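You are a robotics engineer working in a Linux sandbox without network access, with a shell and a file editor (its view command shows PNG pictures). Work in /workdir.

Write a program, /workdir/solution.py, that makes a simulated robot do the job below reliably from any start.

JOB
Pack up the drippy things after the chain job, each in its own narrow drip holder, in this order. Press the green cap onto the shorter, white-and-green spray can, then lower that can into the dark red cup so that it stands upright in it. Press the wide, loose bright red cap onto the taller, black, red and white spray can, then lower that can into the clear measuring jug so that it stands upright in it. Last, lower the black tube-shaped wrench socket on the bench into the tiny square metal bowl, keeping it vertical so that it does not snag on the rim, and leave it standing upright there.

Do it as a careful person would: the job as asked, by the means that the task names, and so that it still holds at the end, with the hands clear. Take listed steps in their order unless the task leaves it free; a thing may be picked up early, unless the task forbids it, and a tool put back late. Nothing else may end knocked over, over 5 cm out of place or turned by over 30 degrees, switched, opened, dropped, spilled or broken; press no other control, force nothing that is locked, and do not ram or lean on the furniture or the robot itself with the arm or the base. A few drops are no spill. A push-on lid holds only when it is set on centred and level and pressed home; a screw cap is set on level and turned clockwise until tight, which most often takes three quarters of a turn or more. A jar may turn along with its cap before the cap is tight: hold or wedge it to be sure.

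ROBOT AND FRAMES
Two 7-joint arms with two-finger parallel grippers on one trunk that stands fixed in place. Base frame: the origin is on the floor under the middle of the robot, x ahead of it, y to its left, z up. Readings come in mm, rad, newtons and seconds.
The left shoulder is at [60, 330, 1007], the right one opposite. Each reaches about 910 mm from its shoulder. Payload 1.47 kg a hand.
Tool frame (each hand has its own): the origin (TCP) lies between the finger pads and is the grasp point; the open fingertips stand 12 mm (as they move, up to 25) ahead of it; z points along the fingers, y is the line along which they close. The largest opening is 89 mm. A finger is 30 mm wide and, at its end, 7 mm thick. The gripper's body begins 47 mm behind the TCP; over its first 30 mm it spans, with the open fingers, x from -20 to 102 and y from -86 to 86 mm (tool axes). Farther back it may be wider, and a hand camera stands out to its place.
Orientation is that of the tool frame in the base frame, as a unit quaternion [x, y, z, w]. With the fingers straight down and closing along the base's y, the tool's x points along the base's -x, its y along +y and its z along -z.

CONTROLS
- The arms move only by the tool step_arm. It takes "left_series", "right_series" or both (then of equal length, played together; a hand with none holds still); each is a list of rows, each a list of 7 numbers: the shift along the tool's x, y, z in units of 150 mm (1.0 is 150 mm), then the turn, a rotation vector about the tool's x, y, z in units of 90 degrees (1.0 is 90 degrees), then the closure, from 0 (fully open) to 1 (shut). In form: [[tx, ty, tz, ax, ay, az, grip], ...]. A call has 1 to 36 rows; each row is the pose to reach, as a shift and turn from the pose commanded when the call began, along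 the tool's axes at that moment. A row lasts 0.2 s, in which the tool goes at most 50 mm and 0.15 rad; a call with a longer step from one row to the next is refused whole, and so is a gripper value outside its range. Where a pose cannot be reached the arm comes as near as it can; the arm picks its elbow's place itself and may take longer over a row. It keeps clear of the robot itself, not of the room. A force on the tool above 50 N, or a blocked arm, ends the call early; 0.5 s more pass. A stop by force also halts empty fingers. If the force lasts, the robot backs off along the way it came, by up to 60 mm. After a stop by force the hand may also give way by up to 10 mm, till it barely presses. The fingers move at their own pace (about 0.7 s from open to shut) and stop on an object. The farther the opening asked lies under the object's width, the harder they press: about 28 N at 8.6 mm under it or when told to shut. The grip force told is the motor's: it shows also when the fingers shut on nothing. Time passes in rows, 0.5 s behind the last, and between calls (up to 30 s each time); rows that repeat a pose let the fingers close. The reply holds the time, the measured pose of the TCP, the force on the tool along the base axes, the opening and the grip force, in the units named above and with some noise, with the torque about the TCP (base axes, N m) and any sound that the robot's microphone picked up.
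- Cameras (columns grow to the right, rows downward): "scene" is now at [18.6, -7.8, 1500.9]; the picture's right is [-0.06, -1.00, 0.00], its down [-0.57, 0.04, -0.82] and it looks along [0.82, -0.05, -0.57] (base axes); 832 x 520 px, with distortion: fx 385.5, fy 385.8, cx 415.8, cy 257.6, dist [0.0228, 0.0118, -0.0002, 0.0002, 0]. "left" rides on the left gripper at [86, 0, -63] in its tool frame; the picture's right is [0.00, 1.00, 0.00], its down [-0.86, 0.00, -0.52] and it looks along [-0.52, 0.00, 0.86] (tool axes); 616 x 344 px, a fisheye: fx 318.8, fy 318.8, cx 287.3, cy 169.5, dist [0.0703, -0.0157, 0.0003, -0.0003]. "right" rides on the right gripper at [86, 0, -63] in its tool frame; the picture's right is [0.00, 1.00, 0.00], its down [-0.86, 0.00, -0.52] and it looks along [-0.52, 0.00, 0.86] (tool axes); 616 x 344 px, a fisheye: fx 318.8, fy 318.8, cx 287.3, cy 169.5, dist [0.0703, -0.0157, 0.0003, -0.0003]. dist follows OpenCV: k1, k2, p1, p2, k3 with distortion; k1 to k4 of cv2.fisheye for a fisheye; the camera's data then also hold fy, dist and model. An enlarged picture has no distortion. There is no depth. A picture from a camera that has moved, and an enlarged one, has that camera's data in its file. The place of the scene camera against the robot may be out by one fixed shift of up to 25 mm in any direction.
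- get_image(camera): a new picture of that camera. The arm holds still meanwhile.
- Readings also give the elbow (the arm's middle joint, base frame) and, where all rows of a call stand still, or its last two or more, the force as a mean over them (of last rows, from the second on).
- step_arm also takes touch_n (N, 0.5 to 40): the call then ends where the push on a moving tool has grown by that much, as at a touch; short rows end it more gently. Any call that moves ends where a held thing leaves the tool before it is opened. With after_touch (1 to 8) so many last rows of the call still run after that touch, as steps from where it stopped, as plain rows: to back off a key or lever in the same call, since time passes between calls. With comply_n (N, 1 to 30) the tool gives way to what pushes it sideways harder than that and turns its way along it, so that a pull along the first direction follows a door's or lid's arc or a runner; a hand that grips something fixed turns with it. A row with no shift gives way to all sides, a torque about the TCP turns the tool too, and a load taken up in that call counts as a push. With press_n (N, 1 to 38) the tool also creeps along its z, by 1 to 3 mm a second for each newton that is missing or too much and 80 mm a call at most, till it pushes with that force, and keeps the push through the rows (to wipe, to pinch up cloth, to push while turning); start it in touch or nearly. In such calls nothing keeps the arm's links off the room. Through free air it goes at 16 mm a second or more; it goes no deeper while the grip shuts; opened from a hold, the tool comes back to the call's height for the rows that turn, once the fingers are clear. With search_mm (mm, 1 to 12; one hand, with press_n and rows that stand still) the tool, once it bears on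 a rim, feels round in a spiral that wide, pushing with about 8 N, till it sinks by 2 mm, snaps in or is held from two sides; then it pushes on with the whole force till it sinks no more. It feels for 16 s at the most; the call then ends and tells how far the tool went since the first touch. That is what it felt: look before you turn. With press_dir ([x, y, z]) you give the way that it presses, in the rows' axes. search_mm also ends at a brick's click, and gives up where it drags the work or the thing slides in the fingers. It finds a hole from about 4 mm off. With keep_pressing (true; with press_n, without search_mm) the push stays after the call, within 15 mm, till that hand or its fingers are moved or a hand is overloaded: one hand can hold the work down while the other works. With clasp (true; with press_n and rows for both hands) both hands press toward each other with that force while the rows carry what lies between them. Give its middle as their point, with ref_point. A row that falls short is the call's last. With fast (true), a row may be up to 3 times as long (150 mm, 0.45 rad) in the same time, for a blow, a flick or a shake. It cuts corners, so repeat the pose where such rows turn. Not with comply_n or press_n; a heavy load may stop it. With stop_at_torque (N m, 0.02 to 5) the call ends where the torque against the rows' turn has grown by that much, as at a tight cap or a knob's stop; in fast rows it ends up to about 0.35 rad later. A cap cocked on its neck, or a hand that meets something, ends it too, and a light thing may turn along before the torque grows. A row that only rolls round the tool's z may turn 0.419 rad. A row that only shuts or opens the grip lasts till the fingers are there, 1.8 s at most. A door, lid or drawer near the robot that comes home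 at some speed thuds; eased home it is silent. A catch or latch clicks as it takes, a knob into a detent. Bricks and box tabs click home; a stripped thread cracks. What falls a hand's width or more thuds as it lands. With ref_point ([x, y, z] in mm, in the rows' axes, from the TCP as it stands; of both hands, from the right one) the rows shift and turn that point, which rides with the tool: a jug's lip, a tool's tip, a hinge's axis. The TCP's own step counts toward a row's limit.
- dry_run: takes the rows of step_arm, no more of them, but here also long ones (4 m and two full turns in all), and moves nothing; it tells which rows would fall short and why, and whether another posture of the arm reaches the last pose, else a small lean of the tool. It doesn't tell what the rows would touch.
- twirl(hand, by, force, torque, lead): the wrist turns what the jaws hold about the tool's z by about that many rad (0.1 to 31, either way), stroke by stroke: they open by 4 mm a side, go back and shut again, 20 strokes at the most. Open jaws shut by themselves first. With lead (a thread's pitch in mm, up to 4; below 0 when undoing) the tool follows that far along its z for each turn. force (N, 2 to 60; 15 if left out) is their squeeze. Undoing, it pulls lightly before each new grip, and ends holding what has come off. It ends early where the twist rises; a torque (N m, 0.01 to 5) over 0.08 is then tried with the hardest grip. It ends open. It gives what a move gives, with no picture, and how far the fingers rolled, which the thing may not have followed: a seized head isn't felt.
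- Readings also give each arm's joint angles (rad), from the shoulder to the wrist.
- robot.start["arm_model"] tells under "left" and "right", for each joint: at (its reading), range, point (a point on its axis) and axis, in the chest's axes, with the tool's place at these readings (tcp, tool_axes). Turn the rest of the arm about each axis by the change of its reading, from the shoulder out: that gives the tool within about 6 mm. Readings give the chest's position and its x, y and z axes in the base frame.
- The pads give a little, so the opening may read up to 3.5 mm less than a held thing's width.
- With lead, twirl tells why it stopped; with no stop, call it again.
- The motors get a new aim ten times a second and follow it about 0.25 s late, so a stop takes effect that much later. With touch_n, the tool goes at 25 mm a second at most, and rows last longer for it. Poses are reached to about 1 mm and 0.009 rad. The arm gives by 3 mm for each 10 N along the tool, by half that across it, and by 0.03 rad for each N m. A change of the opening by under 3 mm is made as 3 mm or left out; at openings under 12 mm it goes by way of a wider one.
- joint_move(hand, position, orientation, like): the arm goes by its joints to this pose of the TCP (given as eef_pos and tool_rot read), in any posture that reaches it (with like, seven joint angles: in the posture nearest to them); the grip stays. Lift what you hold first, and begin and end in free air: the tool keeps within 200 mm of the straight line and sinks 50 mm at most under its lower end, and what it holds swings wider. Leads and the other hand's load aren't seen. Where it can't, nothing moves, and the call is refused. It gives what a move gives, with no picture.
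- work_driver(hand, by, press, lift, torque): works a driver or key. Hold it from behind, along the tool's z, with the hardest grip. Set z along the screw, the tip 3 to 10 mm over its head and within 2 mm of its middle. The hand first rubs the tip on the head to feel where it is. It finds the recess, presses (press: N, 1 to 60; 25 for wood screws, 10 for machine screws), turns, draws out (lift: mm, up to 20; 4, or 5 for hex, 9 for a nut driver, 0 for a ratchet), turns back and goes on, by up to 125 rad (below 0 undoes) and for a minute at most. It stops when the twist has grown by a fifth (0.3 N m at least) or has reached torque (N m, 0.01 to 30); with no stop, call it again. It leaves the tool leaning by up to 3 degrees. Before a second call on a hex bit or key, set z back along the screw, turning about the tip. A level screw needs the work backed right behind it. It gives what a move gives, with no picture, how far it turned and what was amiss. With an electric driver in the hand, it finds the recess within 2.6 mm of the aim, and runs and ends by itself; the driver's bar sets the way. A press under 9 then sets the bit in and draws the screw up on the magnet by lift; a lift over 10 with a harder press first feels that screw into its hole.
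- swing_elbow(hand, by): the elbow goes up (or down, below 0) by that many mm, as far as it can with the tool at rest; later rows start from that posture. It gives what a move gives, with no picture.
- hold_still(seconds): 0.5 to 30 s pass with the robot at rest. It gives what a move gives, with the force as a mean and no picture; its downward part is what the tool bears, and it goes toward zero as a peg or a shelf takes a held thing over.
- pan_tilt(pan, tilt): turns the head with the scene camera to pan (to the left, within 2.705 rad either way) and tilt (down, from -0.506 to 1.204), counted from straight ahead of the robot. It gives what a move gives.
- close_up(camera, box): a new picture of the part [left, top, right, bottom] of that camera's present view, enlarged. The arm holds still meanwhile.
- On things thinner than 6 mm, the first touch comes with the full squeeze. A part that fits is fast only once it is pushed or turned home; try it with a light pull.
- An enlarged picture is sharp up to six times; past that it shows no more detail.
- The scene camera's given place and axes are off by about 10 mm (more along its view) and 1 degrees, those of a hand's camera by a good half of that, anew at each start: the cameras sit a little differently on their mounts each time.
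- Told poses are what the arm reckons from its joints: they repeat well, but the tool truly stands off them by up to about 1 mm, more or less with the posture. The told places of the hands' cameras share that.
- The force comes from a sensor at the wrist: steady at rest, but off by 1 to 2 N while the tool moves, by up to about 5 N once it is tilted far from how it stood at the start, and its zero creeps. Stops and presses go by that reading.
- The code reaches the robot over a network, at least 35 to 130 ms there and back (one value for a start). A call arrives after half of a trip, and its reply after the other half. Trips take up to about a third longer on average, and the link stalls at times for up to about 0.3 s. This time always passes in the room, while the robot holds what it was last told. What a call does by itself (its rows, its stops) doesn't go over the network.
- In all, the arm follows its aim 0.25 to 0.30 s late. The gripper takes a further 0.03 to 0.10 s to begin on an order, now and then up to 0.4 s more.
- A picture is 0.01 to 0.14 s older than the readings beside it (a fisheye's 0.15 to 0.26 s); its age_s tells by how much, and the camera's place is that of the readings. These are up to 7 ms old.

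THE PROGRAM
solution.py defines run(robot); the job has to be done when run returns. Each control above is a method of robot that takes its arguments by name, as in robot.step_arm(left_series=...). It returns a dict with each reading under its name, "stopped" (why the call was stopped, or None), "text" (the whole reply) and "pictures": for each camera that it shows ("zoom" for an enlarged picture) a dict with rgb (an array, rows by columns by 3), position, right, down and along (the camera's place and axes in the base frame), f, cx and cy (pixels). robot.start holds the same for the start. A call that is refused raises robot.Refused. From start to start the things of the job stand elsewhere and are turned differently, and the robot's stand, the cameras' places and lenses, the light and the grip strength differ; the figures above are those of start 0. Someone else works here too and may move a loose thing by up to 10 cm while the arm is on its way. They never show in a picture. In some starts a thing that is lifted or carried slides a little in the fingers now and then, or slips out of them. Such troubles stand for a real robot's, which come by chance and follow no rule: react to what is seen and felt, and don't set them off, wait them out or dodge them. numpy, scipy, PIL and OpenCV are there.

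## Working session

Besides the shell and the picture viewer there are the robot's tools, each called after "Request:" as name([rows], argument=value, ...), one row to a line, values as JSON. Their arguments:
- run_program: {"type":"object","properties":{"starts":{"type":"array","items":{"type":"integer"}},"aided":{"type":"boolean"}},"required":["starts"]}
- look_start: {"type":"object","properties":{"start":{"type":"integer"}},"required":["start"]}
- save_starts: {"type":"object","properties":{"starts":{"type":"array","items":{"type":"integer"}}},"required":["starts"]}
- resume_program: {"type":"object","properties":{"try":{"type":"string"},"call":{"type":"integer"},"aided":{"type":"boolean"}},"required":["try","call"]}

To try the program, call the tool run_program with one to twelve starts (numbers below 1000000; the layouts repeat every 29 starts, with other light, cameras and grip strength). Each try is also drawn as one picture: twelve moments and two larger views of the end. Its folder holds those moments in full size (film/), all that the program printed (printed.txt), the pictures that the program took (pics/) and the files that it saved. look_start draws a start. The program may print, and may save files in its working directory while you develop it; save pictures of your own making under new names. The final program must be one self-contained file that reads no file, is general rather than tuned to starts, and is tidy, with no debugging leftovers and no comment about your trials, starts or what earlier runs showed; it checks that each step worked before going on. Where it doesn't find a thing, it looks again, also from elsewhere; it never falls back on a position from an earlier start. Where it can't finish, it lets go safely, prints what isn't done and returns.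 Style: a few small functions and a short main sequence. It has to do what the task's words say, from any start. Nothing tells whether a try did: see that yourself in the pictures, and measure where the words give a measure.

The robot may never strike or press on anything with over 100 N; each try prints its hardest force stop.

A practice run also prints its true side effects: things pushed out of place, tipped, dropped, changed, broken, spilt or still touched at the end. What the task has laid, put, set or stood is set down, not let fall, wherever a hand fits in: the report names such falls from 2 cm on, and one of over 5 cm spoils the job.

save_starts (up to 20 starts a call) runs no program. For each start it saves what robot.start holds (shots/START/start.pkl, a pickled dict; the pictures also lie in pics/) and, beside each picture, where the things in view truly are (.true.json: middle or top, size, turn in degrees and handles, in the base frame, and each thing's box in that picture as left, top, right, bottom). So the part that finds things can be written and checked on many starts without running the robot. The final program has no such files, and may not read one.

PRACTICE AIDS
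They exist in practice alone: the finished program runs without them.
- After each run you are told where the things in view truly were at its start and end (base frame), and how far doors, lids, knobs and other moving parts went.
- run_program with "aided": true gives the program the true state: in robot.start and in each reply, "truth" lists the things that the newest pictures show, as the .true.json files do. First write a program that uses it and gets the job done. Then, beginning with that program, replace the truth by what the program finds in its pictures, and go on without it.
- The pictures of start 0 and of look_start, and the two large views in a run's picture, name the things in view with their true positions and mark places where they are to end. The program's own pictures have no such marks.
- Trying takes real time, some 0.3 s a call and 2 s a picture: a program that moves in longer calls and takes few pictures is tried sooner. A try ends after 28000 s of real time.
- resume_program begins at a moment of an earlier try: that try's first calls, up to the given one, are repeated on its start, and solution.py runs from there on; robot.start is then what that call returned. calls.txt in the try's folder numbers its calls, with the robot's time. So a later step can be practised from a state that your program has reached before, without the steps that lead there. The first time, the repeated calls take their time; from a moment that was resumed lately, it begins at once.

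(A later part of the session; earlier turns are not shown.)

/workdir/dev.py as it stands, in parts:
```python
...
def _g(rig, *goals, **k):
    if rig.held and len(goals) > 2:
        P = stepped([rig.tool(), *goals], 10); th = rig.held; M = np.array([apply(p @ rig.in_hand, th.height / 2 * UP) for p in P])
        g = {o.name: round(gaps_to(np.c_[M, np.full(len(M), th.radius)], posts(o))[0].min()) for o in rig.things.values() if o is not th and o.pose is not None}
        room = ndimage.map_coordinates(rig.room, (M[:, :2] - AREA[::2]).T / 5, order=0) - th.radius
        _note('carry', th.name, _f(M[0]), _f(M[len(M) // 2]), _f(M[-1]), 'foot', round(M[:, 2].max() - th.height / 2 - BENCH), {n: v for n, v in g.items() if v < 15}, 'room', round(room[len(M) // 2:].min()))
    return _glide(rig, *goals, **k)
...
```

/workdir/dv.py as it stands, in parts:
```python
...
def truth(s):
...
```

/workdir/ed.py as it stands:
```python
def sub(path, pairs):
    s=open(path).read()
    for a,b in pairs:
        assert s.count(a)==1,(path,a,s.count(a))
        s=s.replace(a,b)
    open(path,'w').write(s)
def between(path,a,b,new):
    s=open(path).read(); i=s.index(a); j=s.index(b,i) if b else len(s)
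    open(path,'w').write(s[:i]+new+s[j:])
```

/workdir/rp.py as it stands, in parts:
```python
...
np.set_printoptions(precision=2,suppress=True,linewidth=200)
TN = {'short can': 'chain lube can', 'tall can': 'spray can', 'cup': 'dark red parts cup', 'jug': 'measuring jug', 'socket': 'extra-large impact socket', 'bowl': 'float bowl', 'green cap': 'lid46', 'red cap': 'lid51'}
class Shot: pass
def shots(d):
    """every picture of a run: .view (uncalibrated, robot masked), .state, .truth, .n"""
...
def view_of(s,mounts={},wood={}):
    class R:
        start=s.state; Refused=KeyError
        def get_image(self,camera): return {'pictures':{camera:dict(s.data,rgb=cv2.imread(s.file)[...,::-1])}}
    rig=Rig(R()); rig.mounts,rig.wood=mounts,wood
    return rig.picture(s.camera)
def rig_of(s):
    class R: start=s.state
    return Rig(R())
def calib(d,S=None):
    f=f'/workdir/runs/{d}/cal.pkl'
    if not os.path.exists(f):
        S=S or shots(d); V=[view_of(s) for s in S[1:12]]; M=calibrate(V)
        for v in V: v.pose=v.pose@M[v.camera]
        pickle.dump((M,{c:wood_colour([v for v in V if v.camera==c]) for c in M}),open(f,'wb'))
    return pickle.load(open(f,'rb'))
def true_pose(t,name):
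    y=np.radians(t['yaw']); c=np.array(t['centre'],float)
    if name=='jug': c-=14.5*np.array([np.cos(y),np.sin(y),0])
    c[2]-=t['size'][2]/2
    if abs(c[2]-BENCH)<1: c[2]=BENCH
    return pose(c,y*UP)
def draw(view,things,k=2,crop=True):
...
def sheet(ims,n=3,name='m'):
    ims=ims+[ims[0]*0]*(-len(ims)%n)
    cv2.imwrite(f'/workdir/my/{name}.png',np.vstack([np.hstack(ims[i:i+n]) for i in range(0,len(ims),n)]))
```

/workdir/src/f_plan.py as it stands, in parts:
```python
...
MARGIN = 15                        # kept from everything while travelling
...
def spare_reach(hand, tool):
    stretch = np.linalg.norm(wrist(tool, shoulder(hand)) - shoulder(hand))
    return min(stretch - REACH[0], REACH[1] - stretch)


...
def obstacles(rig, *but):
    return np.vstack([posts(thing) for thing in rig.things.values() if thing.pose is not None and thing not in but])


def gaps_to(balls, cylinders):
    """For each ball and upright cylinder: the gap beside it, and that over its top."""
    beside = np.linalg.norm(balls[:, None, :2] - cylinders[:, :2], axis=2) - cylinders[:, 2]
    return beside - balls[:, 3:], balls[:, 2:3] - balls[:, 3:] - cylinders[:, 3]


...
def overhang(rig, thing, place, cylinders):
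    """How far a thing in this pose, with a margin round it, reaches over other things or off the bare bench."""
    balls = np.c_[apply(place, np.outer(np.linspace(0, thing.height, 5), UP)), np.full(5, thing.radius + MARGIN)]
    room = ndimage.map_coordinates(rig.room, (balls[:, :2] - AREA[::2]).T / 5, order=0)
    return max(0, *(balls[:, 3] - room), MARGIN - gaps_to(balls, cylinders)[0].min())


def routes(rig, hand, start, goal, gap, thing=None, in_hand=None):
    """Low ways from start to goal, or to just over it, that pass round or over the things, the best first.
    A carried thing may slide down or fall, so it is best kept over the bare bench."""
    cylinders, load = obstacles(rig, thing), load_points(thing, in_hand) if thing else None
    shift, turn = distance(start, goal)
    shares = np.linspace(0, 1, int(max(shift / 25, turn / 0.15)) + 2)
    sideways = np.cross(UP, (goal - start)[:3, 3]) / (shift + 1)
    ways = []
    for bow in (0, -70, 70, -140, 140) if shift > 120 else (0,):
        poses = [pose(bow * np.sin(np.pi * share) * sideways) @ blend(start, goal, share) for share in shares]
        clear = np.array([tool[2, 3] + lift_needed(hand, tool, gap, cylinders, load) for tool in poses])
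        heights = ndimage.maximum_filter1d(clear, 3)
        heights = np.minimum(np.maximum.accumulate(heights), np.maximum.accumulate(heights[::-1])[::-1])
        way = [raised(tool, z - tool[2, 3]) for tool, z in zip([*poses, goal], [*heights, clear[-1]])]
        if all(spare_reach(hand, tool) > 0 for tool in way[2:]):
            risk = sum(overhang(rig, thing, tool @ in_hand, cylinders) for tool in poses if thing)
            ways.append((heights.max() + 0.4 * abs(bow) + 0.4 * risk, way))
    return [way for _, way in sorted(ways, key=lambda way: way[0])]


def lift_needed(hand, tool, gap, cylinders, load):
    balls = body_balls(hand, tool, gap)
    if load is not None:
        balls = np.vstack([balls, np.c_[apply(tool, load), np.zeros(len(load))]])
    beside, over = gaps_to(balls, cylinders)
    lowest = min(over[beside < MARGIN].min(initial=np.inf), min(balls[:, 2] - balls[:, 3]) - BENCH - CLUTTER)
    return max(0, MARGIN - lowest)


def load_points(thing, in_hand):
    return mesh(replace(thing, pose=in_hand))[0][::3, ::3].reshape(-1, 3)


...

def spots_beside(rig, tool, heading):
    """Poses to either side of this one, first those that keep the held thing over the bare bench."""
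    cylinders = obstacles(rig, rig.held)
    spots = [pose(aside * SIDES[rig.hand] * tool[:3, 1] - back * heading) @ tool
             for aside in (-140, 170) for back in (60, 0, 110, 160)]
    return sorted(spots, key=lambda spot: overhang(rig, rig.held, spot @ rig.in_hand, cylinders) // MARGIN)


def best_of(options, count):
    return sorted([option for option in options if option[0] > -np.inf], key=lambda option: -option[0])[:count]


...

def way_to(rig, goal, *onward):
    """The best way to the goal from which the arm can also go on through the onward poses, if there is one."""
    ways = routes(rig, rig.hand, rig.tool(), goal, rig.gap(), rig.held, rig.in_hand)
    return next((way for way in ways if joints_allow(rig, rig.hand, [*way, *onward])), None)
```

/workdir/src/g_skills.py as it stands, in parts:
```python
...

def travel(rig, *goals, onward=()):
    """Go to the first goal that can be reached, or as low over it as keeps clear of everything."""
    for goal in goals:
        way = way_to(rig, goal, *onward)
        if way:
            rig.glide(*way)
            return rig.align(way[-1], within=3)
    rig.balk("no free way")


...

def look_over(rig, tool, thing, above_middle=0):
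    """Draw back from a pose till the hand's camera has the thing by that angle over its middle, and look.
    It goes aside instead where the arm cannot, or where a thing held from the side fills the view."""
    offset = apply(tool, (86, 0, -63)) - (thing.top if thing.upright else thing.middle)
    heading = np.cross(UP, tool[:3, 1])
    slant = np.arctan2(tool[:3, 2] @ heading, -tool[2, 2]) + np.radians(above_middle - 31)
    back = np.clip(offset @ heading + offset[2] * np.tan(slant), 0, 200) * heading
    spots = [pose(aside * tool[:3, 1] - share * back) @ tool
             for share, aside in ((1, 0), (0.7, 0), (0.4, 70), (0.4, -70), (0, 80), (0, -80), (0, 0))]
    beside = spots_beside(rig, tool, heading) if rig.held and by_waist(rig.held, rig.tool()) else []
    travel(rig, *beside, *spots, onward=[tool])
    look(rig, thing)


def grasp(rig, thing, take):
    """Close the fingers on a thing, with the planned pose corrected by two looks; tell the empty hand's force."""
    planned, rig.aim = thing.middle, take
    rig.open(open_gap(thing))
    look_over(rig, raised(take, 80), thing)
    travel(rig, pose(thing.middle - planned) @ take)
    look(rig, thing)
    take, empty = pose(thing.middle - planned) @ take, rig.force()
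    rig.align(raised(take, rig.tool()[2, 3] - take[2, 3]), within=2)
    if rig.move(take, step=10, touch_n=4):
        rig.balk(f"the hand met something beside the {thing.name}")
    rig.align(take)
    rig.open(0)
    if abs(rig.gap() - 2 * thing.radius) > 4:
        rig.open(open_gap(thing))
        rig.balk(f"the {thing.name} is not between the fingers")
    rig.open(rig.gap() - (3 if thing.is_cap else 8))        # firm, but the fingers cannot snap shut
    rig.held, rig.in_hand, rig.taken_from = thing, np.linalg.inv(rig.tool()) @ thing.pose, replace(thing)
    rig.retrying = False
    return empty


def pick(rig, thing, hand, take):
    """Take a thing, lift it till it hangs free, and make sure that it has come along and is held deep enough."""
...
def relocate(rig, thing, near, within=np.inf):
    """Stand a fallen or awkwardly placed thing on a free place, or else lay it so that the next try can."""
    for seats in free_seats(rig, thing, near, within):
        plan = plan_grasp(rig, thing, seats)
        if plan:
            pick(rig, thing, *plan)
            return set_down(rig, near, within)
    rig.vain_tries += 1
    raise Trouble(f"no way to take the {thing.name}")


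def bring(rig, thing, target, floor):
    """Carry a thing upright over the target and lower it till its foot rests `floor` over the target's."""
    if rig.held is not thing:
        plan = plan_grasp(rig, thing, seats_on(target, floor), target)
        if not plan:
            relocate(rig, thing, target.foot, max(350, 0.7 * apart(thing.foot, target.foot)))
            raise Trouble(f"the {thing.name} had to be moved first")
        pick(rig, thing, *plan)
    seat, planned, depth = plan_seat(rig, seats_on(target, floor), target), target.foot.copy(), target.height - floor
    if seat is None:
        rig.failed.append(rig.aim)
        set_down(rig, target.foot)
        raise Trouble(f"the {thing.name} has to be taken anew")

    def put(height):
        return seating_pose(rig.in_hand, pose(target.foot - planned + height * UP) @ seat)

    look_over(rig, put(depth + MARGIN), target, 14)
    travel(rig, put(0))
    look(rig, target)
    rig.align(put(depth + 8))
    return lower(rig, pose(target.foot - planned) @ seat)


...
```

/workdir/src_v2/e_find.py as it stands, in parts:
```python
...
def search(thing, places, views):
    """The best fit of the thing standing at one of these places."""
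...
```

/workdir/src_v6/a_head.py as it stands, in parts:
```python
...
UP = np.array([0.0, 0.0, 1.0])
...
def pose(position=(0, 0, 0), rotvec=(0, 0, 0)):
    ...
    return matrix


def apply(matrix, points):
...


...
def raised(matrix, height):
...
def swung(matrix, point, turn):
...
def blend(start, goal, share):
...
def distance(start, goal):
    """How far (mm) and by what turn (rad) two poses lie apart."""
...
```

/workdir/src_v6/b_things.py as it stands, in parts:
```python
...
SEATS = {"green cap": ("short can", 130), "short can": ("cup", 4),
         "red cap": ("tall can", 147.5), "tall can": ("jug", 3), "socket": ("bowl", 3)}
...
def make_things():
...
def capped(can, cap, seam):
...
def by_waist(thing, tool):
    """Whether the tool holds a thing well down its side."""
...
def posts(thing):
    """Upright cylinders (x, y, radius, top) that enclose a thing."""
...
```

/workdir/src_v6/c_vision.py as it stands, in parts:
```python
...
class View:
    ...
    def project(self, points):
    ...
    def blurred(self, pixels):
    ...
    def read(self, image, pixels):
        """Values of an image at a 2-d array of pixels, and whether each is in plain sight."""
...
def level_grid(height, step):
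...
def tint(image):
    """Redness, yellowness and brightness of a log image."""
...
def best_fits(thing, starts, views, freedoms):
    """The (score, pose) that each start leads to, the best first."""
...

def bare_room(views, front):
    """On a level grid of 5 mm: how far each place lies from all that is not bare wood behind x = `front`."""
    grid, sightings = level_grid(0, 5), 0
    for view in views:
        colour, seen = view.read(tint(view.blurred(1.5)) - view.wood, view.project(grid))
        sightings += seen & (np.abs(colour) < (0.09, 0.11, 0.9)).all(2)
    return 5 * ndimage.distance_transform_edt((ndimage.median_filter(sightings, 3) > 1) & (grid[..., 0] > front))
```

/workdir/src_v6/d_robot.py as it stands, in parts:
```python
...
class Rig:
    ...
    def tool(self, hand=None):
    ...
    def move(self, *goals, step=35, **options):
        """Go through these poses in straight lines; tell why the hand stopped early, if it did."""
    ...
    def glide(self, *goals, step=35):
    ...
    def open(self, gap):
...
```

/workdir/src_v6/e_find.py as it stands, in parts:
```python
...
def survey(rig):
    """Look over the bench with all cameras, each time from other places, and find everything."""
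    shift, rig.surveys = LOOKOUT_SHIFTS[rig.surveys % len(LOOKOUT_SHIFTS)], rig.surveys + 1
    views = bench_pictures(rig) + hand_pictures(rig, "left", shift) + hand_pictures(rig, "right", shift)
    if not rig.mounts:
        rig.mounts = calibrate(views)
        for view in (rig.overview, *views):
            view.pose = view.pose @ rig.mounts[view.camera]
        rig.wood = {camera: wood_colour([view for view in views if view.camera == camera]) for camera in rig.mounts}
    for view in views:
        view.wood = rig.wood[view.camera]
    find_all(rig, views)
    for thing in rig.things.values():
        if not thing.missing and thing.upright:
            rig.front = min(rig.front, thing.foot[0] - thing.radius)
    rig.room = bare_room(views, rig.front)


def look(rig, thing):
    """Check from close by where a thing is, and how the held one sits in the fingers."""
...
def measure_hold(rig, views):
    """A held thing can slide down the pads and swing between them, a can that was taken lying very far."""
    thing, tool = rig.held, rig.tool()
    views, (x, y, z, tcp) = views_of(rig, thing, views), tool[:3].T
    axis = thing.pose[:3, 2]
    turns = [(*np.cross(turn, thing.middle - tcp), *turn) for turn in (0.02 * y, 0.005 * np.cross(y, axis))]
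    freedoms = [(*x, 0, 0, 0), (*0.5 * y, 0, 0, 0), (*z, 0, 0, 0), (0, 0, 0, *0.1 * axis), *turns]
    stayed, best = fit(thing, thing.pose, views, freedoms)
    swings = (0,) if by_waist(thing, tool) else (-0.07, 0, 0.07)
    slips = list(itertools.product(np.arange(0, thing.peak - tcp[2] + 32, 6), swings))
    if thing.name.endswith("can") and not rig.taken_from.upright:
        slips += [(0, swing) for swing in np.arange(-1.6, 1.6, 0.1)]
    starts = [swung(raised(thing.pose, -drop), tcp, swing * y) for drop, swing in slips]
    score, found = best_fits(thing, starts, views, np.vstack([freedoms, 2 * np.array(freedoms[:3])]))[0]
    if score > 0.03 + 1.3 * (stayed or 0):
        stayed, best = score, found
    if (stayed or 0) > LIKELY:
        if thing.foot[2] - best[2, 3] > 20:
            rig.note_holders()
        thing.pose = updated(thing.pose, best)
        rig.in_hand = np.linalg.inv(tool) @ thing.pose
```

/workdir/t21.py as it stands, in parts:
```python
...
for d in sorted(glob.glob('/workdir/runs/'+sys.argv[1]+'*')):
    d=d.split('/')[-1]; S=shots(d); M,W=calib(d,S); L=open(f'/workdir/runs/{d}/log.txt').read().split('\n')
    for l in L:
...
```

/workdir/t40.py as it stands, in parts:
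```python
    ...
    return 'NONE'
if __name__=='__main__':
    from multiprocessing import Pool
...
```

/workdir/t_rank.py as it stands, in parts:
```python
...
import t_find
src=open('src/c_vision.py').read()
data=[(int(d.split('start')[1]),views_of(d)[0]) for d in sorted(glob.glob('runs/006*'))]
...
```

```bash
cd /workdir && cat > t49.py <<'E'
import glob,re,collections,numpy as np
D=collections.defaultdict(list)
for f in sorted(glob.glob('runs/03[2478]_*/log.txt')+glob.glob('runs/040_*/log.txt')+glob.glob('runs/02[78]_*/log.txt')):
    for l in open(f):
        m=re.search(r'hold (.*?) \[(.*?)\] grip \[(.*?)\] tilt (.*?) err \[(.*?)\] truetilt (\d+)',l)
        if m:
            s=[None if x.strip()=='None' else float(x) for x in m[2].split(',')]; e=np.linalg.norm([float(x) for x in m[5].split(',')])
            best=max([x for x in s if x is not None] or [-9])
            D[m[1]].append((best,s[0],round(e,1),float(m[4]),m[3].split(',')[2].strip(),f[5:-8].replace('_start',':'),l.split(']')[0][1:]))
for n,v in D.items():
    print(n,len(v),'lowest',[x for x in sorted(v,key=lambda x:x[0])[:5]]); print('   big err',[x for x in v if x[2]>7][:8])
E
python3 t49.py
cat > t50.py <<'E'
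from rp import *
d='037_start103'; S=shots(d); M,W=calib(d,S); by={s.n:s for s in S}
T=make_things(); th=capped(T['short can'],T['green cap'],130); th.missing=False
s0=by[107]; rig=rig_of(s0); c=np.array(s0.truth['short can']['centre'],float)
ih=np.linalg.inv(rig.tool('left'))@pose(c-81*UP); ims=[]
for a in (112,116):
    V=[view_of(by[n],M,W) for n in (a,a+1)]; tool=rig_of(by[a]).tool('left'); th.pose=tool@ih
    x,y,z,tcp=tool[:3].T; axis=th.pose[:3,2]
    turns = [(*np.cross(turn, th.middle - tcp), *turn) for turn in (0.02 * y, 0.005 * np.cross(y, axis))]
    fr = [(*x, 0, 0, 0), (*0.5 * y, 0, 0, 0), (*z, 0, 0, 0), (0, 0, 0, *0.1 * axis), *turns]
    for sw in ((0,),(-.07,0,.07),(-.2,-.13,-.07,0,.07,.13,.2)):
        t=time.time()
        st=[swung(raised(th.pose,-dr),tcp,s*y) for dr in np.arange(0,th.peak-tcp[2]+32,6) for s in sw]
        sc,p=best_fits(th,st,V,np.vstack([fr,2*np.array(fr[:3])]))[0]
        print(a,len(sw),round(sc,2),apply(p,81*UP)-by[a].truth['short can']['centre'],p[:3,2],round(time.time()-t,1))
    ims+=[draw(v,[replace(th,pose=p)],crop=True) for v in V]
sheet(ims,4)
E
python3 t50.py
```

```text
green cap 186 lowest [(0.02, None, np.float64(0.7), 0.0, '29.6', '027:100', '53'), (0.04, None, np.float64(2.5), 0.0, '30.2', '027:109', '53'), (0.06, 0.06, np.float64(4.8), 0.1, '27.9', '028:121', '62'), (0.06, 0.06, np.float64(0.5), 179.7, '15.8', '037:7', '107'), (0.07, None, np.float64(0.9), 0.0, '30.3', '034:216', '53')]
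   big err []
short can 213 lowest [(-0.04, -0.06, np.float64(47.6), 0.4, '103.9', '037:103', '113'), (0.07, 0.07, np.float64(1.3), 0.4, '106.9', '040:226', '110'), (0.07, 0.07, np.float64(0.4), 0.4, '106.9', '040:226', '115'), (0.09, -0.07, np.float64(9.9), 0.7, '150.8', '037:103', '117'), (0.09, 0.09, np.float64(1.9), 0.0, '103.6', '037:18', '112')]
   big err [(-0.04, -0.06, np.float64(47.6), 0.4, '103.9', '037:103', '113'), (0.09, -0.07, np.float64(9.9), 0.7, '150.8', '037:103', '117')]
red cap 214 lowest [(-0.11, None, np.float64(1.7), 89.8, '34.1', '038:7', '292'), (-0.05, None, np.float64(0.8), 0.1, '30.1', '027:110', '145'), (-0.02, None, np.float64(2.2), 0.0, '30.6', '028:112', '134'), (-0.01, None, np.float64(0.5), 0.1, '30.0', '040:226', '151'), (0.04, None, np.float64(1.3), 179.8, '20.8', '038:7', '237')]
   big err []
tall can 176 lowest [(0.13, 0.12, np.float64(0.9), 0.2, '174.5', '028:117', '175'), (0.14, 0.13, np.float64(0.8), 0.1, '173.8', '027:102', '242'), (0.14, 0.14, np.float64(0.8), 0.3, '173.6', '027:105', '190'), (0.14, 0.13, np.float64(1.1), 0.3, '173.4', '028:112', '197'), (0.14, 0.13, np.float64(0.4), 0.1, '174.5', '028:113', '186')]
   big err []
socket 197 lowest [(0.01, -0.04, np.float64(8.7), 0.3, '59.5', '034:103', '295'), (0.01, -0.03, np.float64(8.9), 0.3, '59.5', '034:103', '327'), (0.01, -0.06, np.float64(9.0), 0.2, '59.5', '034:103', '377'), (0.02, 0.01, np.float64(9.5), 0.2, '59.5', '034:103', '231'), (0.02, 0.0, np.float64(7.8), 0.2, '59.5', '034:103', '388')]
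   big err [(0.15, -0.03, np.float64(8.5), 3.6, '59.5', '034:103', '214'), (0.07, 0.03, np.float64(9.2), 0.2, '59.5', '034:103', '219'), (0.06, 0.04, np.float64(9.2), 0.2, '59.5', '034:103', '227'), (0.02, 0.01, np.float64(9.5), 0.2, '59.5', '034:103', '231'), (0.06, 0.05, np.float64(9.4), 0.2, '59.5', '034:103', '239'), (0.08, 0.01, np.float64(8.8), 0.3, '59.5', '034:103', '243'), (0.08, 0.06, np.float64(9.2), 0.1, '59.5', '034:103', '251'), (0.07, 0.02, np.float64(9.2), 0.1, '59.5', '034:103', '255')]
112 1 -0.04 [ 11.15  -5.64 -16.72] [ 0.   -0.01  1.  ] 0.5
112 3 0.15 [ 1.92  0.81 -2.08] [ 0.08 -0.05  1.  ] 1.5
112 7 0.16 [ 1.1   0.61 -1.3 ] [ 0.09 -0.05  0.99] 3.4
116 1 -0.01 [12.53 -4.87 -3.15] [-0.03  0.02  1.  ] 0.5
116 3 0.14 [3.71 0.95 0.22] [ 0.06 -0.04  1.  ] 1.5
116 7 0.14 [3.71 0.95 0.22] [ 0.06 -0.04  1.  ] 3.3
```

View /workdir/my/m.png

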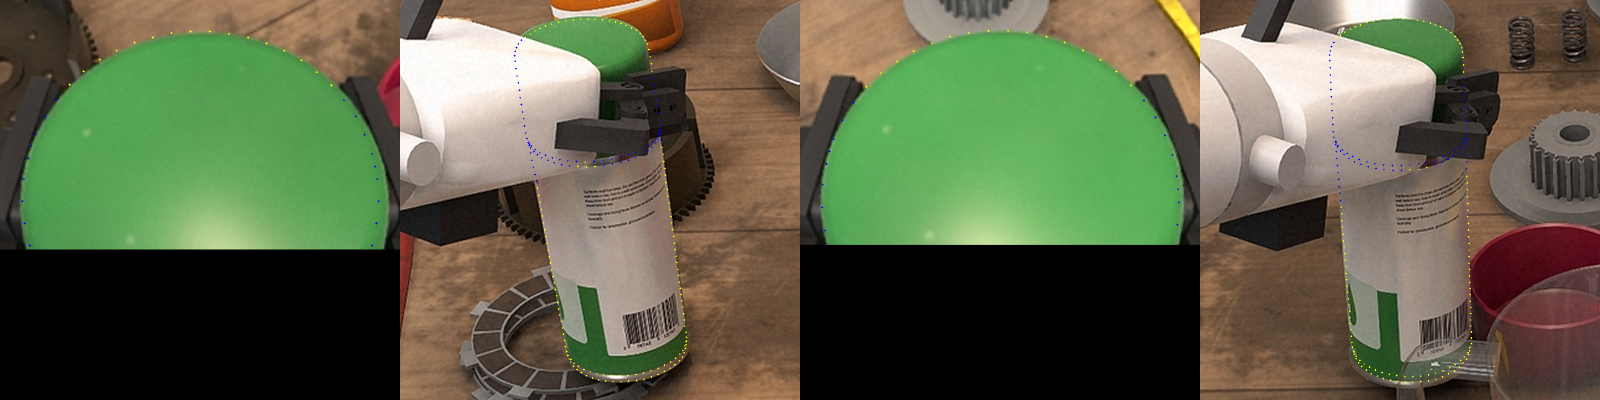

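```bash
cd /workdir && python3 - <<'E'
from ed import *
between('src/f_plan.py','def routes(','def lift_needed(','''def exposure(rig, thing, places, cylinders):
    """The overhang of a thing, summed along a way through these poses."""
    return sum(distance(here, there)[0] * overhang(rig, thing, (here + there) / 2, cylinders)
               for here, there in zip(places, places[1:]))


def routes(rig, hand, start, goal, gap, thing=None, in_hand=None):
    """Ways from start to goal, or to just over it, that pass round or over the things, the best first.
    A carried thing may slide down or fall, so it is kept low, and if possible over the bare bench."""
    cylinders, load = obstacles(rig, thing), load_points(thing, in_hand) if thing else None
    end = raised(goal, min(0, start[2, 3] - goal[2, 3])) if thing else goal
    shift, turn = distance(start, end)
    sideways = np.cross(UP, (end - start)[:3, 3]) / (shift + 1)
    ways = []
    for bow in (0, -70, 70, -140, 140) if shift > 120 else (0,):
        shares = np.linspace(0, 1, int(max((shift + abs(bow)) / 25, turn / 0.15)) + 2)
        poses = [pose(bow * np.sin(np.pi * share) * sideways) @ blend(start, end, share) for share in shares]
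        clear = np.array([tool[2, 3] + lift_needed(hand, tool, gap, cylinders, load) for tool in poses])
        heights = ndimage.maximum_filter1d(clear, 3)
        heights = np.minimum(np.maximum.accumulate(heights), np.maximum.accumulate(heights[::-1])[::-1])
        way = [raised(tool, z - tool[2, 3]) for tool, z in zip([*poses, goal], [*heights, max(clear[-1], goal[2, 3])])]
        if all(spare_reach(hand, tool) > 0 for tool in way[2:]):
            risk = exposure(rig, thing, [tool @ in_hand for tool in poses], cylinders) if thing else 0
            ways.append((heights.max() + 0.4 * abs(bow) + risk / 60, way))
    return [way for _, way in sorted(ways, key=lambda way: way[0])]


''')
between('src/f_plan.py','def spots_beside(','def best_of(','')
sub('src/f_plan.py',[('''def way_to(rig, goal, *onward):''','''def short_of(rig, way, target):
    """The part of a way along which the held thing is still clear of the target, seen from above."""
    def is_clear(tool):
        ball = np.r_[apply(tool @ rig.in_hand, rig.held.height / 2 * UP), rig.held.radius]
        return gaps_to(ball[None], posts(target))[0].min() > MARGIN

    return [way[0], *itertools.takewhile(is_clear, way[1:])]


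def way_to(rig, goal, *onward):''')])
between('src/g_skills.py','def look_over(','def grasp(','''def look_over(rig, tool, thing):
    """Draw back or aside from a pose till the hand's camera has the thing in its middle, and look."""
    offset = apply(tool, (86, 0, -63)) - (thing.top if thing.upright else thing.middle)
    heading = np.cross(UP, tool[:3, 1])
    slant = np.arctan2(tool[:3, 2] @ heading, -tool[2, 2]) - np.radians(31)
    back = np.clip(offset @ heading + offset[2] * np.tan(slant), 0, 200) * heading
    offsets = [(1, 0), (0.7, 0), (0.4, 70), (0.4, -70), (0, 80), (0, -80), (0, 0)]
    travel(rig, *[pose(aside * tool[:3, 1] - share * back) @ tool for share, aside in offsets], onward=[tool])
    look(rig, thing)


''')
sub('src/g_skills.py',[('''        pick(rig, thing, *plan)
    seat, planned''','''        pick(rig, thing, *plan)
        look(rig, target)
    seat, planned'''),
('''    look_over(rig, put(depth + MARGIN), target, 14)
    travel(rig, put(0))
''','''    rig.glide(*short_of(rig, way_to(rig, rig.aim, rig.aim), target))
    look(rig, target)
    travel(rig, put(0))
''')])
sub('src/e_find.py',[('''    swings = (0,) if by_waist(thing, tool) else (-0.07, 0, 0.07)
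    slips = list(itertools.product(np.arange(0, thing.peak - tcp[2] + 32, 6), swings))
''','''    slips = list(itertools.product(np.arange(0, thing.peak - tcp[2] + 32, 6), (-0.14, -0.07, 0, 0.07, 0.14)))
'''),
('''    rig.room = bare_room(views, rig.front)
''','''    rig.room = bare_room(views, rig.front, obstacles(rig))
''')])
between('src/c_vision.py','def bare_room(',None,'''def bare_room(views, front, known):
    """On a level grid of 5 mm: how far each place lies from all that is not bare wood behind x = `front`.
    The `known` cylinders do not count, as the things in them move."""
    grid, sightings = level_grid(0, 5), 0
    for view in views:
        colour, seen = view.read(tint(view.blurred(1.5)) - view.wood, view.project(grid))
        sightings += seen & (np.abs(colour) < (0.09, 0.11, 0.9)).all(2)
    taken = (np.linalg.norm(grid[..., None, :2] - known[:, :2], axis=3) < known[:, 2] + 10).any(2)
    bare = (ndimage.median_filter(sightings, 3) > 1) | taken
    return 5 * ndimage.distance_transform_edt(bare & (grid[..., 0] > front))


''')
E
grep -n "by_waist" src/*.py; awk 'length>120' src/*.py
cat > t51.py <<'E'
from rp import *
import re
from multiprocessing import Pool
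def one(d):
    S=shots(d); M,W=calib(d,S); by={s.n:s for s in S}; out=[]; prev={}
    for l in open(f'runs/{d}/log.txt'):
        m=re.search(r'\[(\d+)\] hold (.*?) \[(.*?)\] grip .* tilt (.*?) err \[(.*?)\] truetilt (\d+)',l)
        if not m or int(m[6])>1: continue
        n,name=int(m[1]),m[2]; s=by[n-1]; rig=rig_of(s); rig.hand=s.camera; T=rig.things
        for k,t in T.items():
            if k in s.truth and s.truth[k]['tilt']<5: t.pose=true_pose(s.truth[k],k); t.missing=False
        if name.endswith('can') or name=='red cap' or name=='socket':
            T['short can']=capped(T['short can'],T.pop('green cap'),130)
        if name in('tall can','socket'): T['tall can']=capped(T['tall can'],T.pop('red cap'),147.5)
        th=T[name]; tr=by[n].truth[name]; true=true_pose(tr,name); th.pose=true.copy()
        rig.held=th; rig.taken_from=replace(th); rig.in_hand=np.linalg.inv(rig.tool())@th.pose
        t0=time.time(); measure_hold(rig,[view_of(by[k],M,W) for k in (n-1,n)])
        e=max(np.linalg.norm(th.foot-true[:3,3]),np.linalg.norm(th.top-apply(true,th.height*UP)))
        out.append((d,n,name,round(e,1),round(time.time()-t0,1)))
    return out
if __name__=='__main__':
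    D=[os.path.basename(d) for p in sys.argv[1:] for d in sorted(glob.glob(f'runs/{p}_*'))]
    R=sum(Pool(os.cpu_count()).map(one,D),[])
    for name in SEATS:
        r=[x for x in R if x[2]==name]; print(name,len(r),'cpu',max(x[4] for x in r),'worst',[(x[0][:3]+x[0][9:],x[1],float(x[3])) for x in sorted(r,key=lambda x:-x[3])[:5]])
E
nproc; OMP_NUM_THREADS=1 timeout 570 python3 t51.py 037 038 040
```

```text
src/b_things.py:94:def by_waist(thing, tool):
src/f_plan.py:202:        return apart(take[:3, 3], thing.middle) / 6 + 40 * abs(take[2, 1]) + 45 * (not by_waist(thing, take))
2
green cap 71 cpu 0.9 worst [('040230', 54, 1.6), ('037205', 63, 1.4), ('0373', 53, 1.4), ('040227', 54, 1.4), ('037205', 54, 1.3)]
short can 78 cpu 2.5 worst [('03714', 120, 1.3), ('0407', 105, 1.2), ('037116', 93, 1.1), ('03714', 111, 1.1), ('037212', 93, 1.1)]
red cap 68 cpu 0.8 worst [('038107', 137, 5.5), ('038216', 155, 1.0), ('037116', 136, 0.9), ('038216', 150, 0.9), ('038216', 159, 0.9)]
tall can 67 cpu 1.9 worst [('040226', 217, 1.2), ('03718', 191, 1.1), ('040230', 212, 1.1), ('037212', 185, 1.0), ('038216', 207, 1.0)]
socket 66 cpu 0.6 worst [('037205', 228, 1.2), ('040227', 222, 1.2), ('038212', 221, 1.0), ('038216', 272, 1.0), ('038216', 277, 1.0)]
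```

```bash
cd /workdir && python3 - <<'E'
from ed import *
sub('src/g_skills.py',[('''def travel(rig, *goals, onward=()):
    """Go to the first goal that can be reached, or as low over it as keeps clear of everything."""
''','''def travel(rig, *goals, onward=(), target=None):
    """Go to the first goal that can be reached, or as low over it as keeps clear of everything.
    With a target, stop before the held thing comes over it."""
'''),
('''        if way:
            rig.glide(*way)
''','''        if way:
            way = short_of(rig, way, target) if target else way
            rig.glide(*way)
'''),
('''    rig.glide(*short_of(rig, way_to(rig, rig.aim, rig.aim), target))
''','''    travel(rig, put(0), onward=[put(0)], target=target)
''')])
sub('dev.py',[("len(goals) > 2:","len(goals) > 1:")])
E
./build.sh
```

```text
1488 solution.py
```

Request:
run_program(starts=[230,216,224,103,218,7,215,212,116,226], aided=true)

```text
start 230: the program ran to its end; ended at 395 s after 284 calls; force stops 0; side effects: none; picture: runs/042_start230/film.png
truly, at the start (base frame, mm): chain lube can middle [559.0, 186.0, 901.0], turned 1.0 degrees; dark red parts cup middle [830.0, 72.0, 843.0], turned -15.0 degrees; spray can middle [723.0, -204.0, 909.0], turned 50.0 degrees; measuring jug middle [532.0, -132.0, 892.0], turned -114.0 degrees; extra-large impact socket middle [666.0, 71.0, 840.0], turned 153.0 degrees; float bowl middle [669.0, 159.0, 832.0], turned -112.0 degrees
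truly, at the end (base frame, mm): chain lube can middle [831.0, 72.0, 905.0], turned -10.0 degrees; dark red parts cup middle [830.0, 72.0, 843.0], turned -15.0 degrees; spray can middle [537.0, -118.0, 913.0], turned 59.0 degrees; measuring jug middle [532.0, -132.0, 892.0], turned -114.0 degrees; extra-large impact socket middle [668.0, 157.0, 844.0], turned 151.0 degrees; float bowl middle [669.0, 159.0, 832.0], turned -112.0 degrees
truly, parts that move: left workbench drawer slides from 0 (shut) to 545 (open) mm: 0 at the start, 0 to 0 on the way, 0 at the end; right workbench drawer slides from 0 (shut) to 545 (open) mm: 0 at the start, 0 to 0 on the way, 0 at the end

start 216: the program ran to its end; ended at 370 s after 271 calls; force stops 0; side effects: none; picture: runs/042_start216/film.png
truly, at the start (base frame, mm): chain lube can middle [589.0, 438.0, 901.0], turned 7.0 degrees; dark red parts cup middle [781.0, 109.0, 843.0], turned 8.0 degrees; spray can middle [697.0, -422.0, 909.0], turned -2.0 degrees; measuring jug middle [555.0, -101.0, 892.0], turned -12.0 degrees; extra-large impact socket middle [791.0, 23.0, 840.0], turned 69.0 degrees; float bowl middle [523.0, 155.0, 832.0], turned 95.0 degrees
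truly, at the end (base frame, mm): chain lube can middle [782.0, 107.0, 905.0], turned -24.0 degrees; dark red parts cup middle [781.0, 109.0, 843.0], turned 8.0 degrees; spray can middle [543.0, -98.0, 913.0], turned 38.0 degrees; measuring jug middle [555.0, -101.0, 892.0], turned -11.0 degrees; extra-large impact socket middle [522.0, 155.0, 844.0], turned 35.0 degrees; float bowl middle [523.0, 155.0, 832.0], turned 95.0 degrees
truly, parts that move: right workbench drawer slides from 0 (shut) to 545 (open) mm: 0 at the start, 0 to 0 on the way, 0 at the end; left workbench drawer slides from 0 (shut) to 545 (open) mm: 0 at the start, 0 to 0 on the way, 0 at the end

start 224: the program ran to its end; ended at 475 s after 335 calls; force stops 0; side effects: none; picture: runs/042_start224/film.png
truly, at the start (base frame, mm): chain lube can middle [573.0, 150.0, 901.0], turned 35.0 degrees; dark red parts cup middle [888.0, 76.0, 843.0], turned -167.0 degrees; spray can middle [606.0, -235.0, 909.0], turned 117.0 degrees; measuring jug middle [704.0, -95.0, 892.0], turned 0.0 degrees; extra-large impact socket middle [796.0, 51.0, 840.0], turned 161.0 degrees; float bowl middle [693.0, 256.0, 832.0], turned 82.0 degrees
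truly, at the end (base frame, mm): chain lube can middle [890.0, 76.0, 905.0], turned 8.0 degrees; dark red parts cup middle [888.0, 76.0, 843.0], turned -167.0 degrees; spray can middle [690.0, -96.0, 913.0], turned 129.0 degrees; measuring jug middle [704.0, -95.0, 892.0], turned 0.0 degrees; extra-large impact socket middle [693.0, 255.0, 844.0], turned 151.0 degrees; float bowl middle [693.0, 256.0, 832.0], turned 82.0 degrees
truly, parts that move: left workbench drawer slides from 0 (shut) to 545 (open) mm: 0 at the start, 0 to 0 on the way, 0 at the end; right workbench drawer slides from 0 (shut) to 545 (open) mm: 0 at the start, 0 to 0 on the way, 0 at the end
the tall can has left the fingers

start 103: the program ran to its end; ended at 367 s after 255 calls; force stops 0; side effects: none; picture: runs/042_start103/film.png
truly, at the start (base frame, mm): chain lube can middle [530.0, 232.0, 901.0], turned -127.0 degrees; dark red parts cup middle [812.0, 97.0, 843.0], turned -149.0 degrees; spray can middle [674.0, -277.0, 909.0], turned -91.0 degrees; measuring jug middle [636.0, 10.0, 892.0], turned 84.0 degrees; extra-large impact socket middle [657.0, 147.0, 840.0], turned 9.0 degrees; float bowl middle [526.0, -164.0, 832.0], turned -143.0 degrees
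truly, at the end (base frame, mm): chain lube can middle [813.0, 98.0, 905.0], turned 179.0 degrees; dark red parts cup middle [812.0, 97.0, 843.0], turned -149.0 degrees; spray can middle [635.0, -6.0, 913.0], turned -60.0 degrees; measuring jug middle [636.0, 10.0, 892.0], turned 84.0 degrees; extra-large impact socket middle [525.0, -166.0, 844.0], turned 35.0 degrees; float bowl middle [526.0, -164.0, 832.0], turned -143.0 degrees
truly, parts that move: left workbench drawer slides from 0 (shut) to 545 (open) mm: 0 at the start, 0 to 0 on the way, 0 at the end; right workbench drawer slides from 0 (shut) to 545 (open) mm: 0 at the start, 0 to 0 on the way, 0 at the end

start 218: the program ran to its end; ended at 370 s after 274 calls; force stops 0; side effects: none; picture: runs/042_start218/film.png
truly, at the start (base frame, mm): chain lube can middle [502.0, 258.0, 901.0], turned 54.0 degrees; dark red parts cup middle [784.0, 11.0, 843.0], turned -91.0 degrees; spray can middle [720.0, -232.0, 909.0], turned 38.0 degrees; measuring jug middle [586.0, -229.0, 892.0], turned 95.0 degrees; extra-large impact socket middle [553.0, 109.0, 840.0], turned 12.0 degrees; float bowl middle [648.0, 143.0, 832.0], turned 82.0 degrees
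truly, at the end (base frame, mm): chain lube can middle [782.0, 11.0, 905.0], turned 19.0 degrees; dark red parts cup middle [783.0, 11.0, 843.0], turned -90.0 degrees; spray can middle [587.0, -245.0, 913.0], turned 38.0 degrees; measuring jug middle [586.0, -229.0, 892.0], turned 96.0 degrees; extra-large impact socket middle [648.0, 143.0, 844.0], turned 12.0 degrees; float bowl middle [648.0, 143.0, 832.0], turned 82.0 degrees; lid middle [587.0, -245.0, 997.0], turned -61.0 degrees
truly, parts that move: right workbench drawer slides from 0 (shut) to 545 (open) mm: 0 at the start, 0 to 0 on the way, 0 at the end; left workbench drawer slides from 0 (shut) to 545 (open) mm: 0 at the start, 0 to 0 on the way, 0 at the end

start 7: the program ran to its end; ended at 529 s after 360 calls; force stops 0; side effects: none; picture: runs/042_start7/film.png
truly, at the start (base frame, mm): chain lube can middle [580.0, 201.0, 901.0], turned 146.0 degrees; dark red parts cup middle [872.0, 112.0, 843.0], turned -82.0 degrees; spray can middle [622.0, -210.0, 909.0], turned -122.0 degrees; measuring jug middle [704.0, -45.0, 892.0], turned 0.0 degrees; extra-large impact socket middle [560.0, 391.0, 840.0], turned 64.0 degrees; float bowl middle [563.0, 81.0, 832.0], turned -77.0 degrees
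truly, at the end (base frame, mm): chain lube can middle [874.0, 113.0, 905.0], turned 94.0 degrees; dark red parts cup middle [872.0, 112.0, 843.0], turned -82.0 degrees; spray can middle [689.0, -43.0, 913.0], turned -112.0 degrees; measuring jug middle [704.0, -45.0, 892.0], turned 0.0 degrees; extra-large impact socket middle [563.0, 81.0, 844.0], turned 23.0 degrees; float bowl middle [563.0, 81.0, 832.0], turned -77.0 degrees
truly, parts that move: left workbench drawer slides from 0 (shut) to 545 (open) mm: 0 at the start, 0 to 0 on the way, 0 at the end; right workbench drawer slides from 0 (shut) to 545 (open) mm: 0 at the start, 0 to 0 on the way, 0 at the end
the short can has left the fingers

start 215: the program ran to its end; ended at 530 s after 344 calls; force stops 0; side effects: none; picture: runs/042_start215/film.png
truly, at the start (base frame, mm): chain lube can middle [535.0, 277.0, 901.0], turned 2.0 degrees; dark red parts cup middle [672.0, 98.0, 843.0], turned -25.0 degrees; spray can middle [599.0, -440.0, 909.0], turned -73.0 degrees; measuring jug middle [586.0, -86.0, 892.0], turned -2.0 degrees; extra-large impact socket middle [573.0, 192.0, 840.0], turned 152.0 degrees; float bowl middle [493.0, 126.0, 832.0], turned 72.0 degrees
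truly, at the end (base frame, mm): chain lube can middle [673.0, 98.0, 905.0], turned -49.0 degrees; dark red parts cup middle [672.0, 98.0, 843.0], turned -25.0 degrees; spray can middle [572.0, -87.0, 913.0], turned -23.0 degrees; measuring jug middle [586.0, -86.0, 892.0], turned -2.0 degrees; extra-large impact socket middle [493.0, 126.0, 844.0], turned 152.0 degrees; float bowl middle [493.0, 126.0, 832.0], turned 72.0 degrees
truly, parts that move: right workbench drawer slides from 0 (shut) to 545 (open) mm: 0 at the start, 0 to 0 on the way, 0 at the end; left workbench drawer slides from 0 (shut) to 545 (open) mm: 0 at the start, 0 to 0 on the way, 0 at the end
the tall can has left the fingers

start 212: the program ran to its end; ended at 395 s after 301 calls; force stops 0; side effects: none; picture: runs/042_start212/film.png
truly, at the start (base frame, mm): chain lube can middle [630.0, 215.0, 901.0], turned -79.0 degrees; dark red parts cup middle [769.0, 90.0, 843.0], turned 176.0 degrees; spray can middle [558.0, -502.0, 909.0], turned -134.0 degrees; measuring jug middle [587.0, -155.0, 892.0], turned 162.0 degrees; extra-large impact socket middle [508.0, 323.0, 840.0], turned 12.0 degrees; float bowl middle [646.0, 1.0, 832.0], turned -93.0 degrees
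truly, at the end (base frame, mm): chain lube can middle [771.0, 89.0, 905.0], turned -81.0 degrees; dark red parts cup middle [769.0, 90.0, 843.0], turned 176.0 degrees; spray can middle [601.0, -160.0, 913.0], turned -94.0 degrees; measuring jug middle [587.0, -155.0, 892.0], turned 162.0 degrees; extra-large impact socket middle [647.0, 3.0, 844.0], turned -17.0 degrees; float bowl middle [646.0, 1.0, 832.0], turned -93.0 degrees
truly, parts that move: right workbench drawer slides from 0 (shut) to 545 (open) mm: 0 at the start, 0 to 0 on the way, 0 at the end; left workbench drawer slides from 0 (shut) to 545 (open) mm: 0 at the start, 0 to 0 on the way, 0 at the end
the short can has not come along
the short can has not come along

start 116: the program ran to its end; ended at 344 s after 253 calls; force stops 0; side effects: none; picture: runs/042_start116/film.png
truly, at the start (base frame, mm): chain lube can middle [652.0, 153.0, 901.0], turned 60.0 degrees; dark red parts cup middle [795.0, 74.0, 843.0], turned -77.0 degrees; spray can middle [671.0, -512.0, 909.0], turned -25.0 degrees; measuring jug middle [601.0, -143.0, 892.0], turned -105.0 degrees; extra-large impact socket middle [563.0, 190.0, 840.0], turned -53.0 degrees; float bowl middle [651.0, 15.0, 832.0], turned 157.0 degrees
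truly, at the end (base frame, mm): chain lube can middle [799.0, 73.0, 905.0], turned 60.0 degrees; dark red parts cup middle [795.0, 74.0, 843.0], turned -77.0 degrees; spray can middle [607.0, -128.0, 913.0], turned 15.0 degrees; measuring jug middle [601.0, -143.0, 892.0], turned -105.0 degrees; extra-large impact socket middle [652.0, 15.0, 844.0], turned -62.0 degrees; float bowl middle [651.0, 15.0, 832.0], turned 157.0 degrees
truly, parts that move: right workbench drawer slides from 0 (shut) to 545 (open) mm: 0 at the start, 0 to 0 on the way, 0 at the end; left workbench drawer slides from 0 (shut) to 545 (open) mm: 0 at the start, 0 to 0 on the way, 0 at the end
no free way

start 226: the program ran to its end; ended at 373 s after 281 calls; force stops 0; side effects: none; picture: runs/042_start226/film.png
truly, at the start (base frame, mm): chain lube can middle [467.0, 218.0, 901.0], turned 97.0 degrees; dark red parts cup middle [757.0, 70.0, 843.0], turned 159.0 degrees; spray can middle [646.0, -396.0, 909.0], turned 104.0 degrees; measuring jug middle [591.0, -159.0, 892.0], turned 83.0 degrees; extra-large impact socket middle [481.0, 129.0, 840.0], turned -93.0 degrees; float bowl middle [618.0, 58.0, 832.0], turned 94.0 degrees
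truly, at the end (base frame, mm): chain lube can middle [757.0, 70.0, 905.0], turned 57.0 degrees; dark red parts cup middle [757.0, 70.0, 843.0], turned 159.0 degrees; spray can middle [590.0, -174.0, 913.0], turned 135.0 degrees; measuring jug middle [591.0, -159.0, 892.0], turned 83.0 degrees; extra-large impact socket middle [618.0, 58.0, 844.0], turned -93.0 degrees; float bowl middle [618.0, 58.0, 832.0], turned 94.0 degrees
truly, parts that move: left workbench drawer slides from 0 (shut) to 545 (open) mm: 0 at the start, 0 to 0 on the way, 0 at the end; right workbench drawer slides from 0 (shut) to 545 (open) mm: 0 at the start, 0 to 0 on the way, 0 at the end
no free way
```

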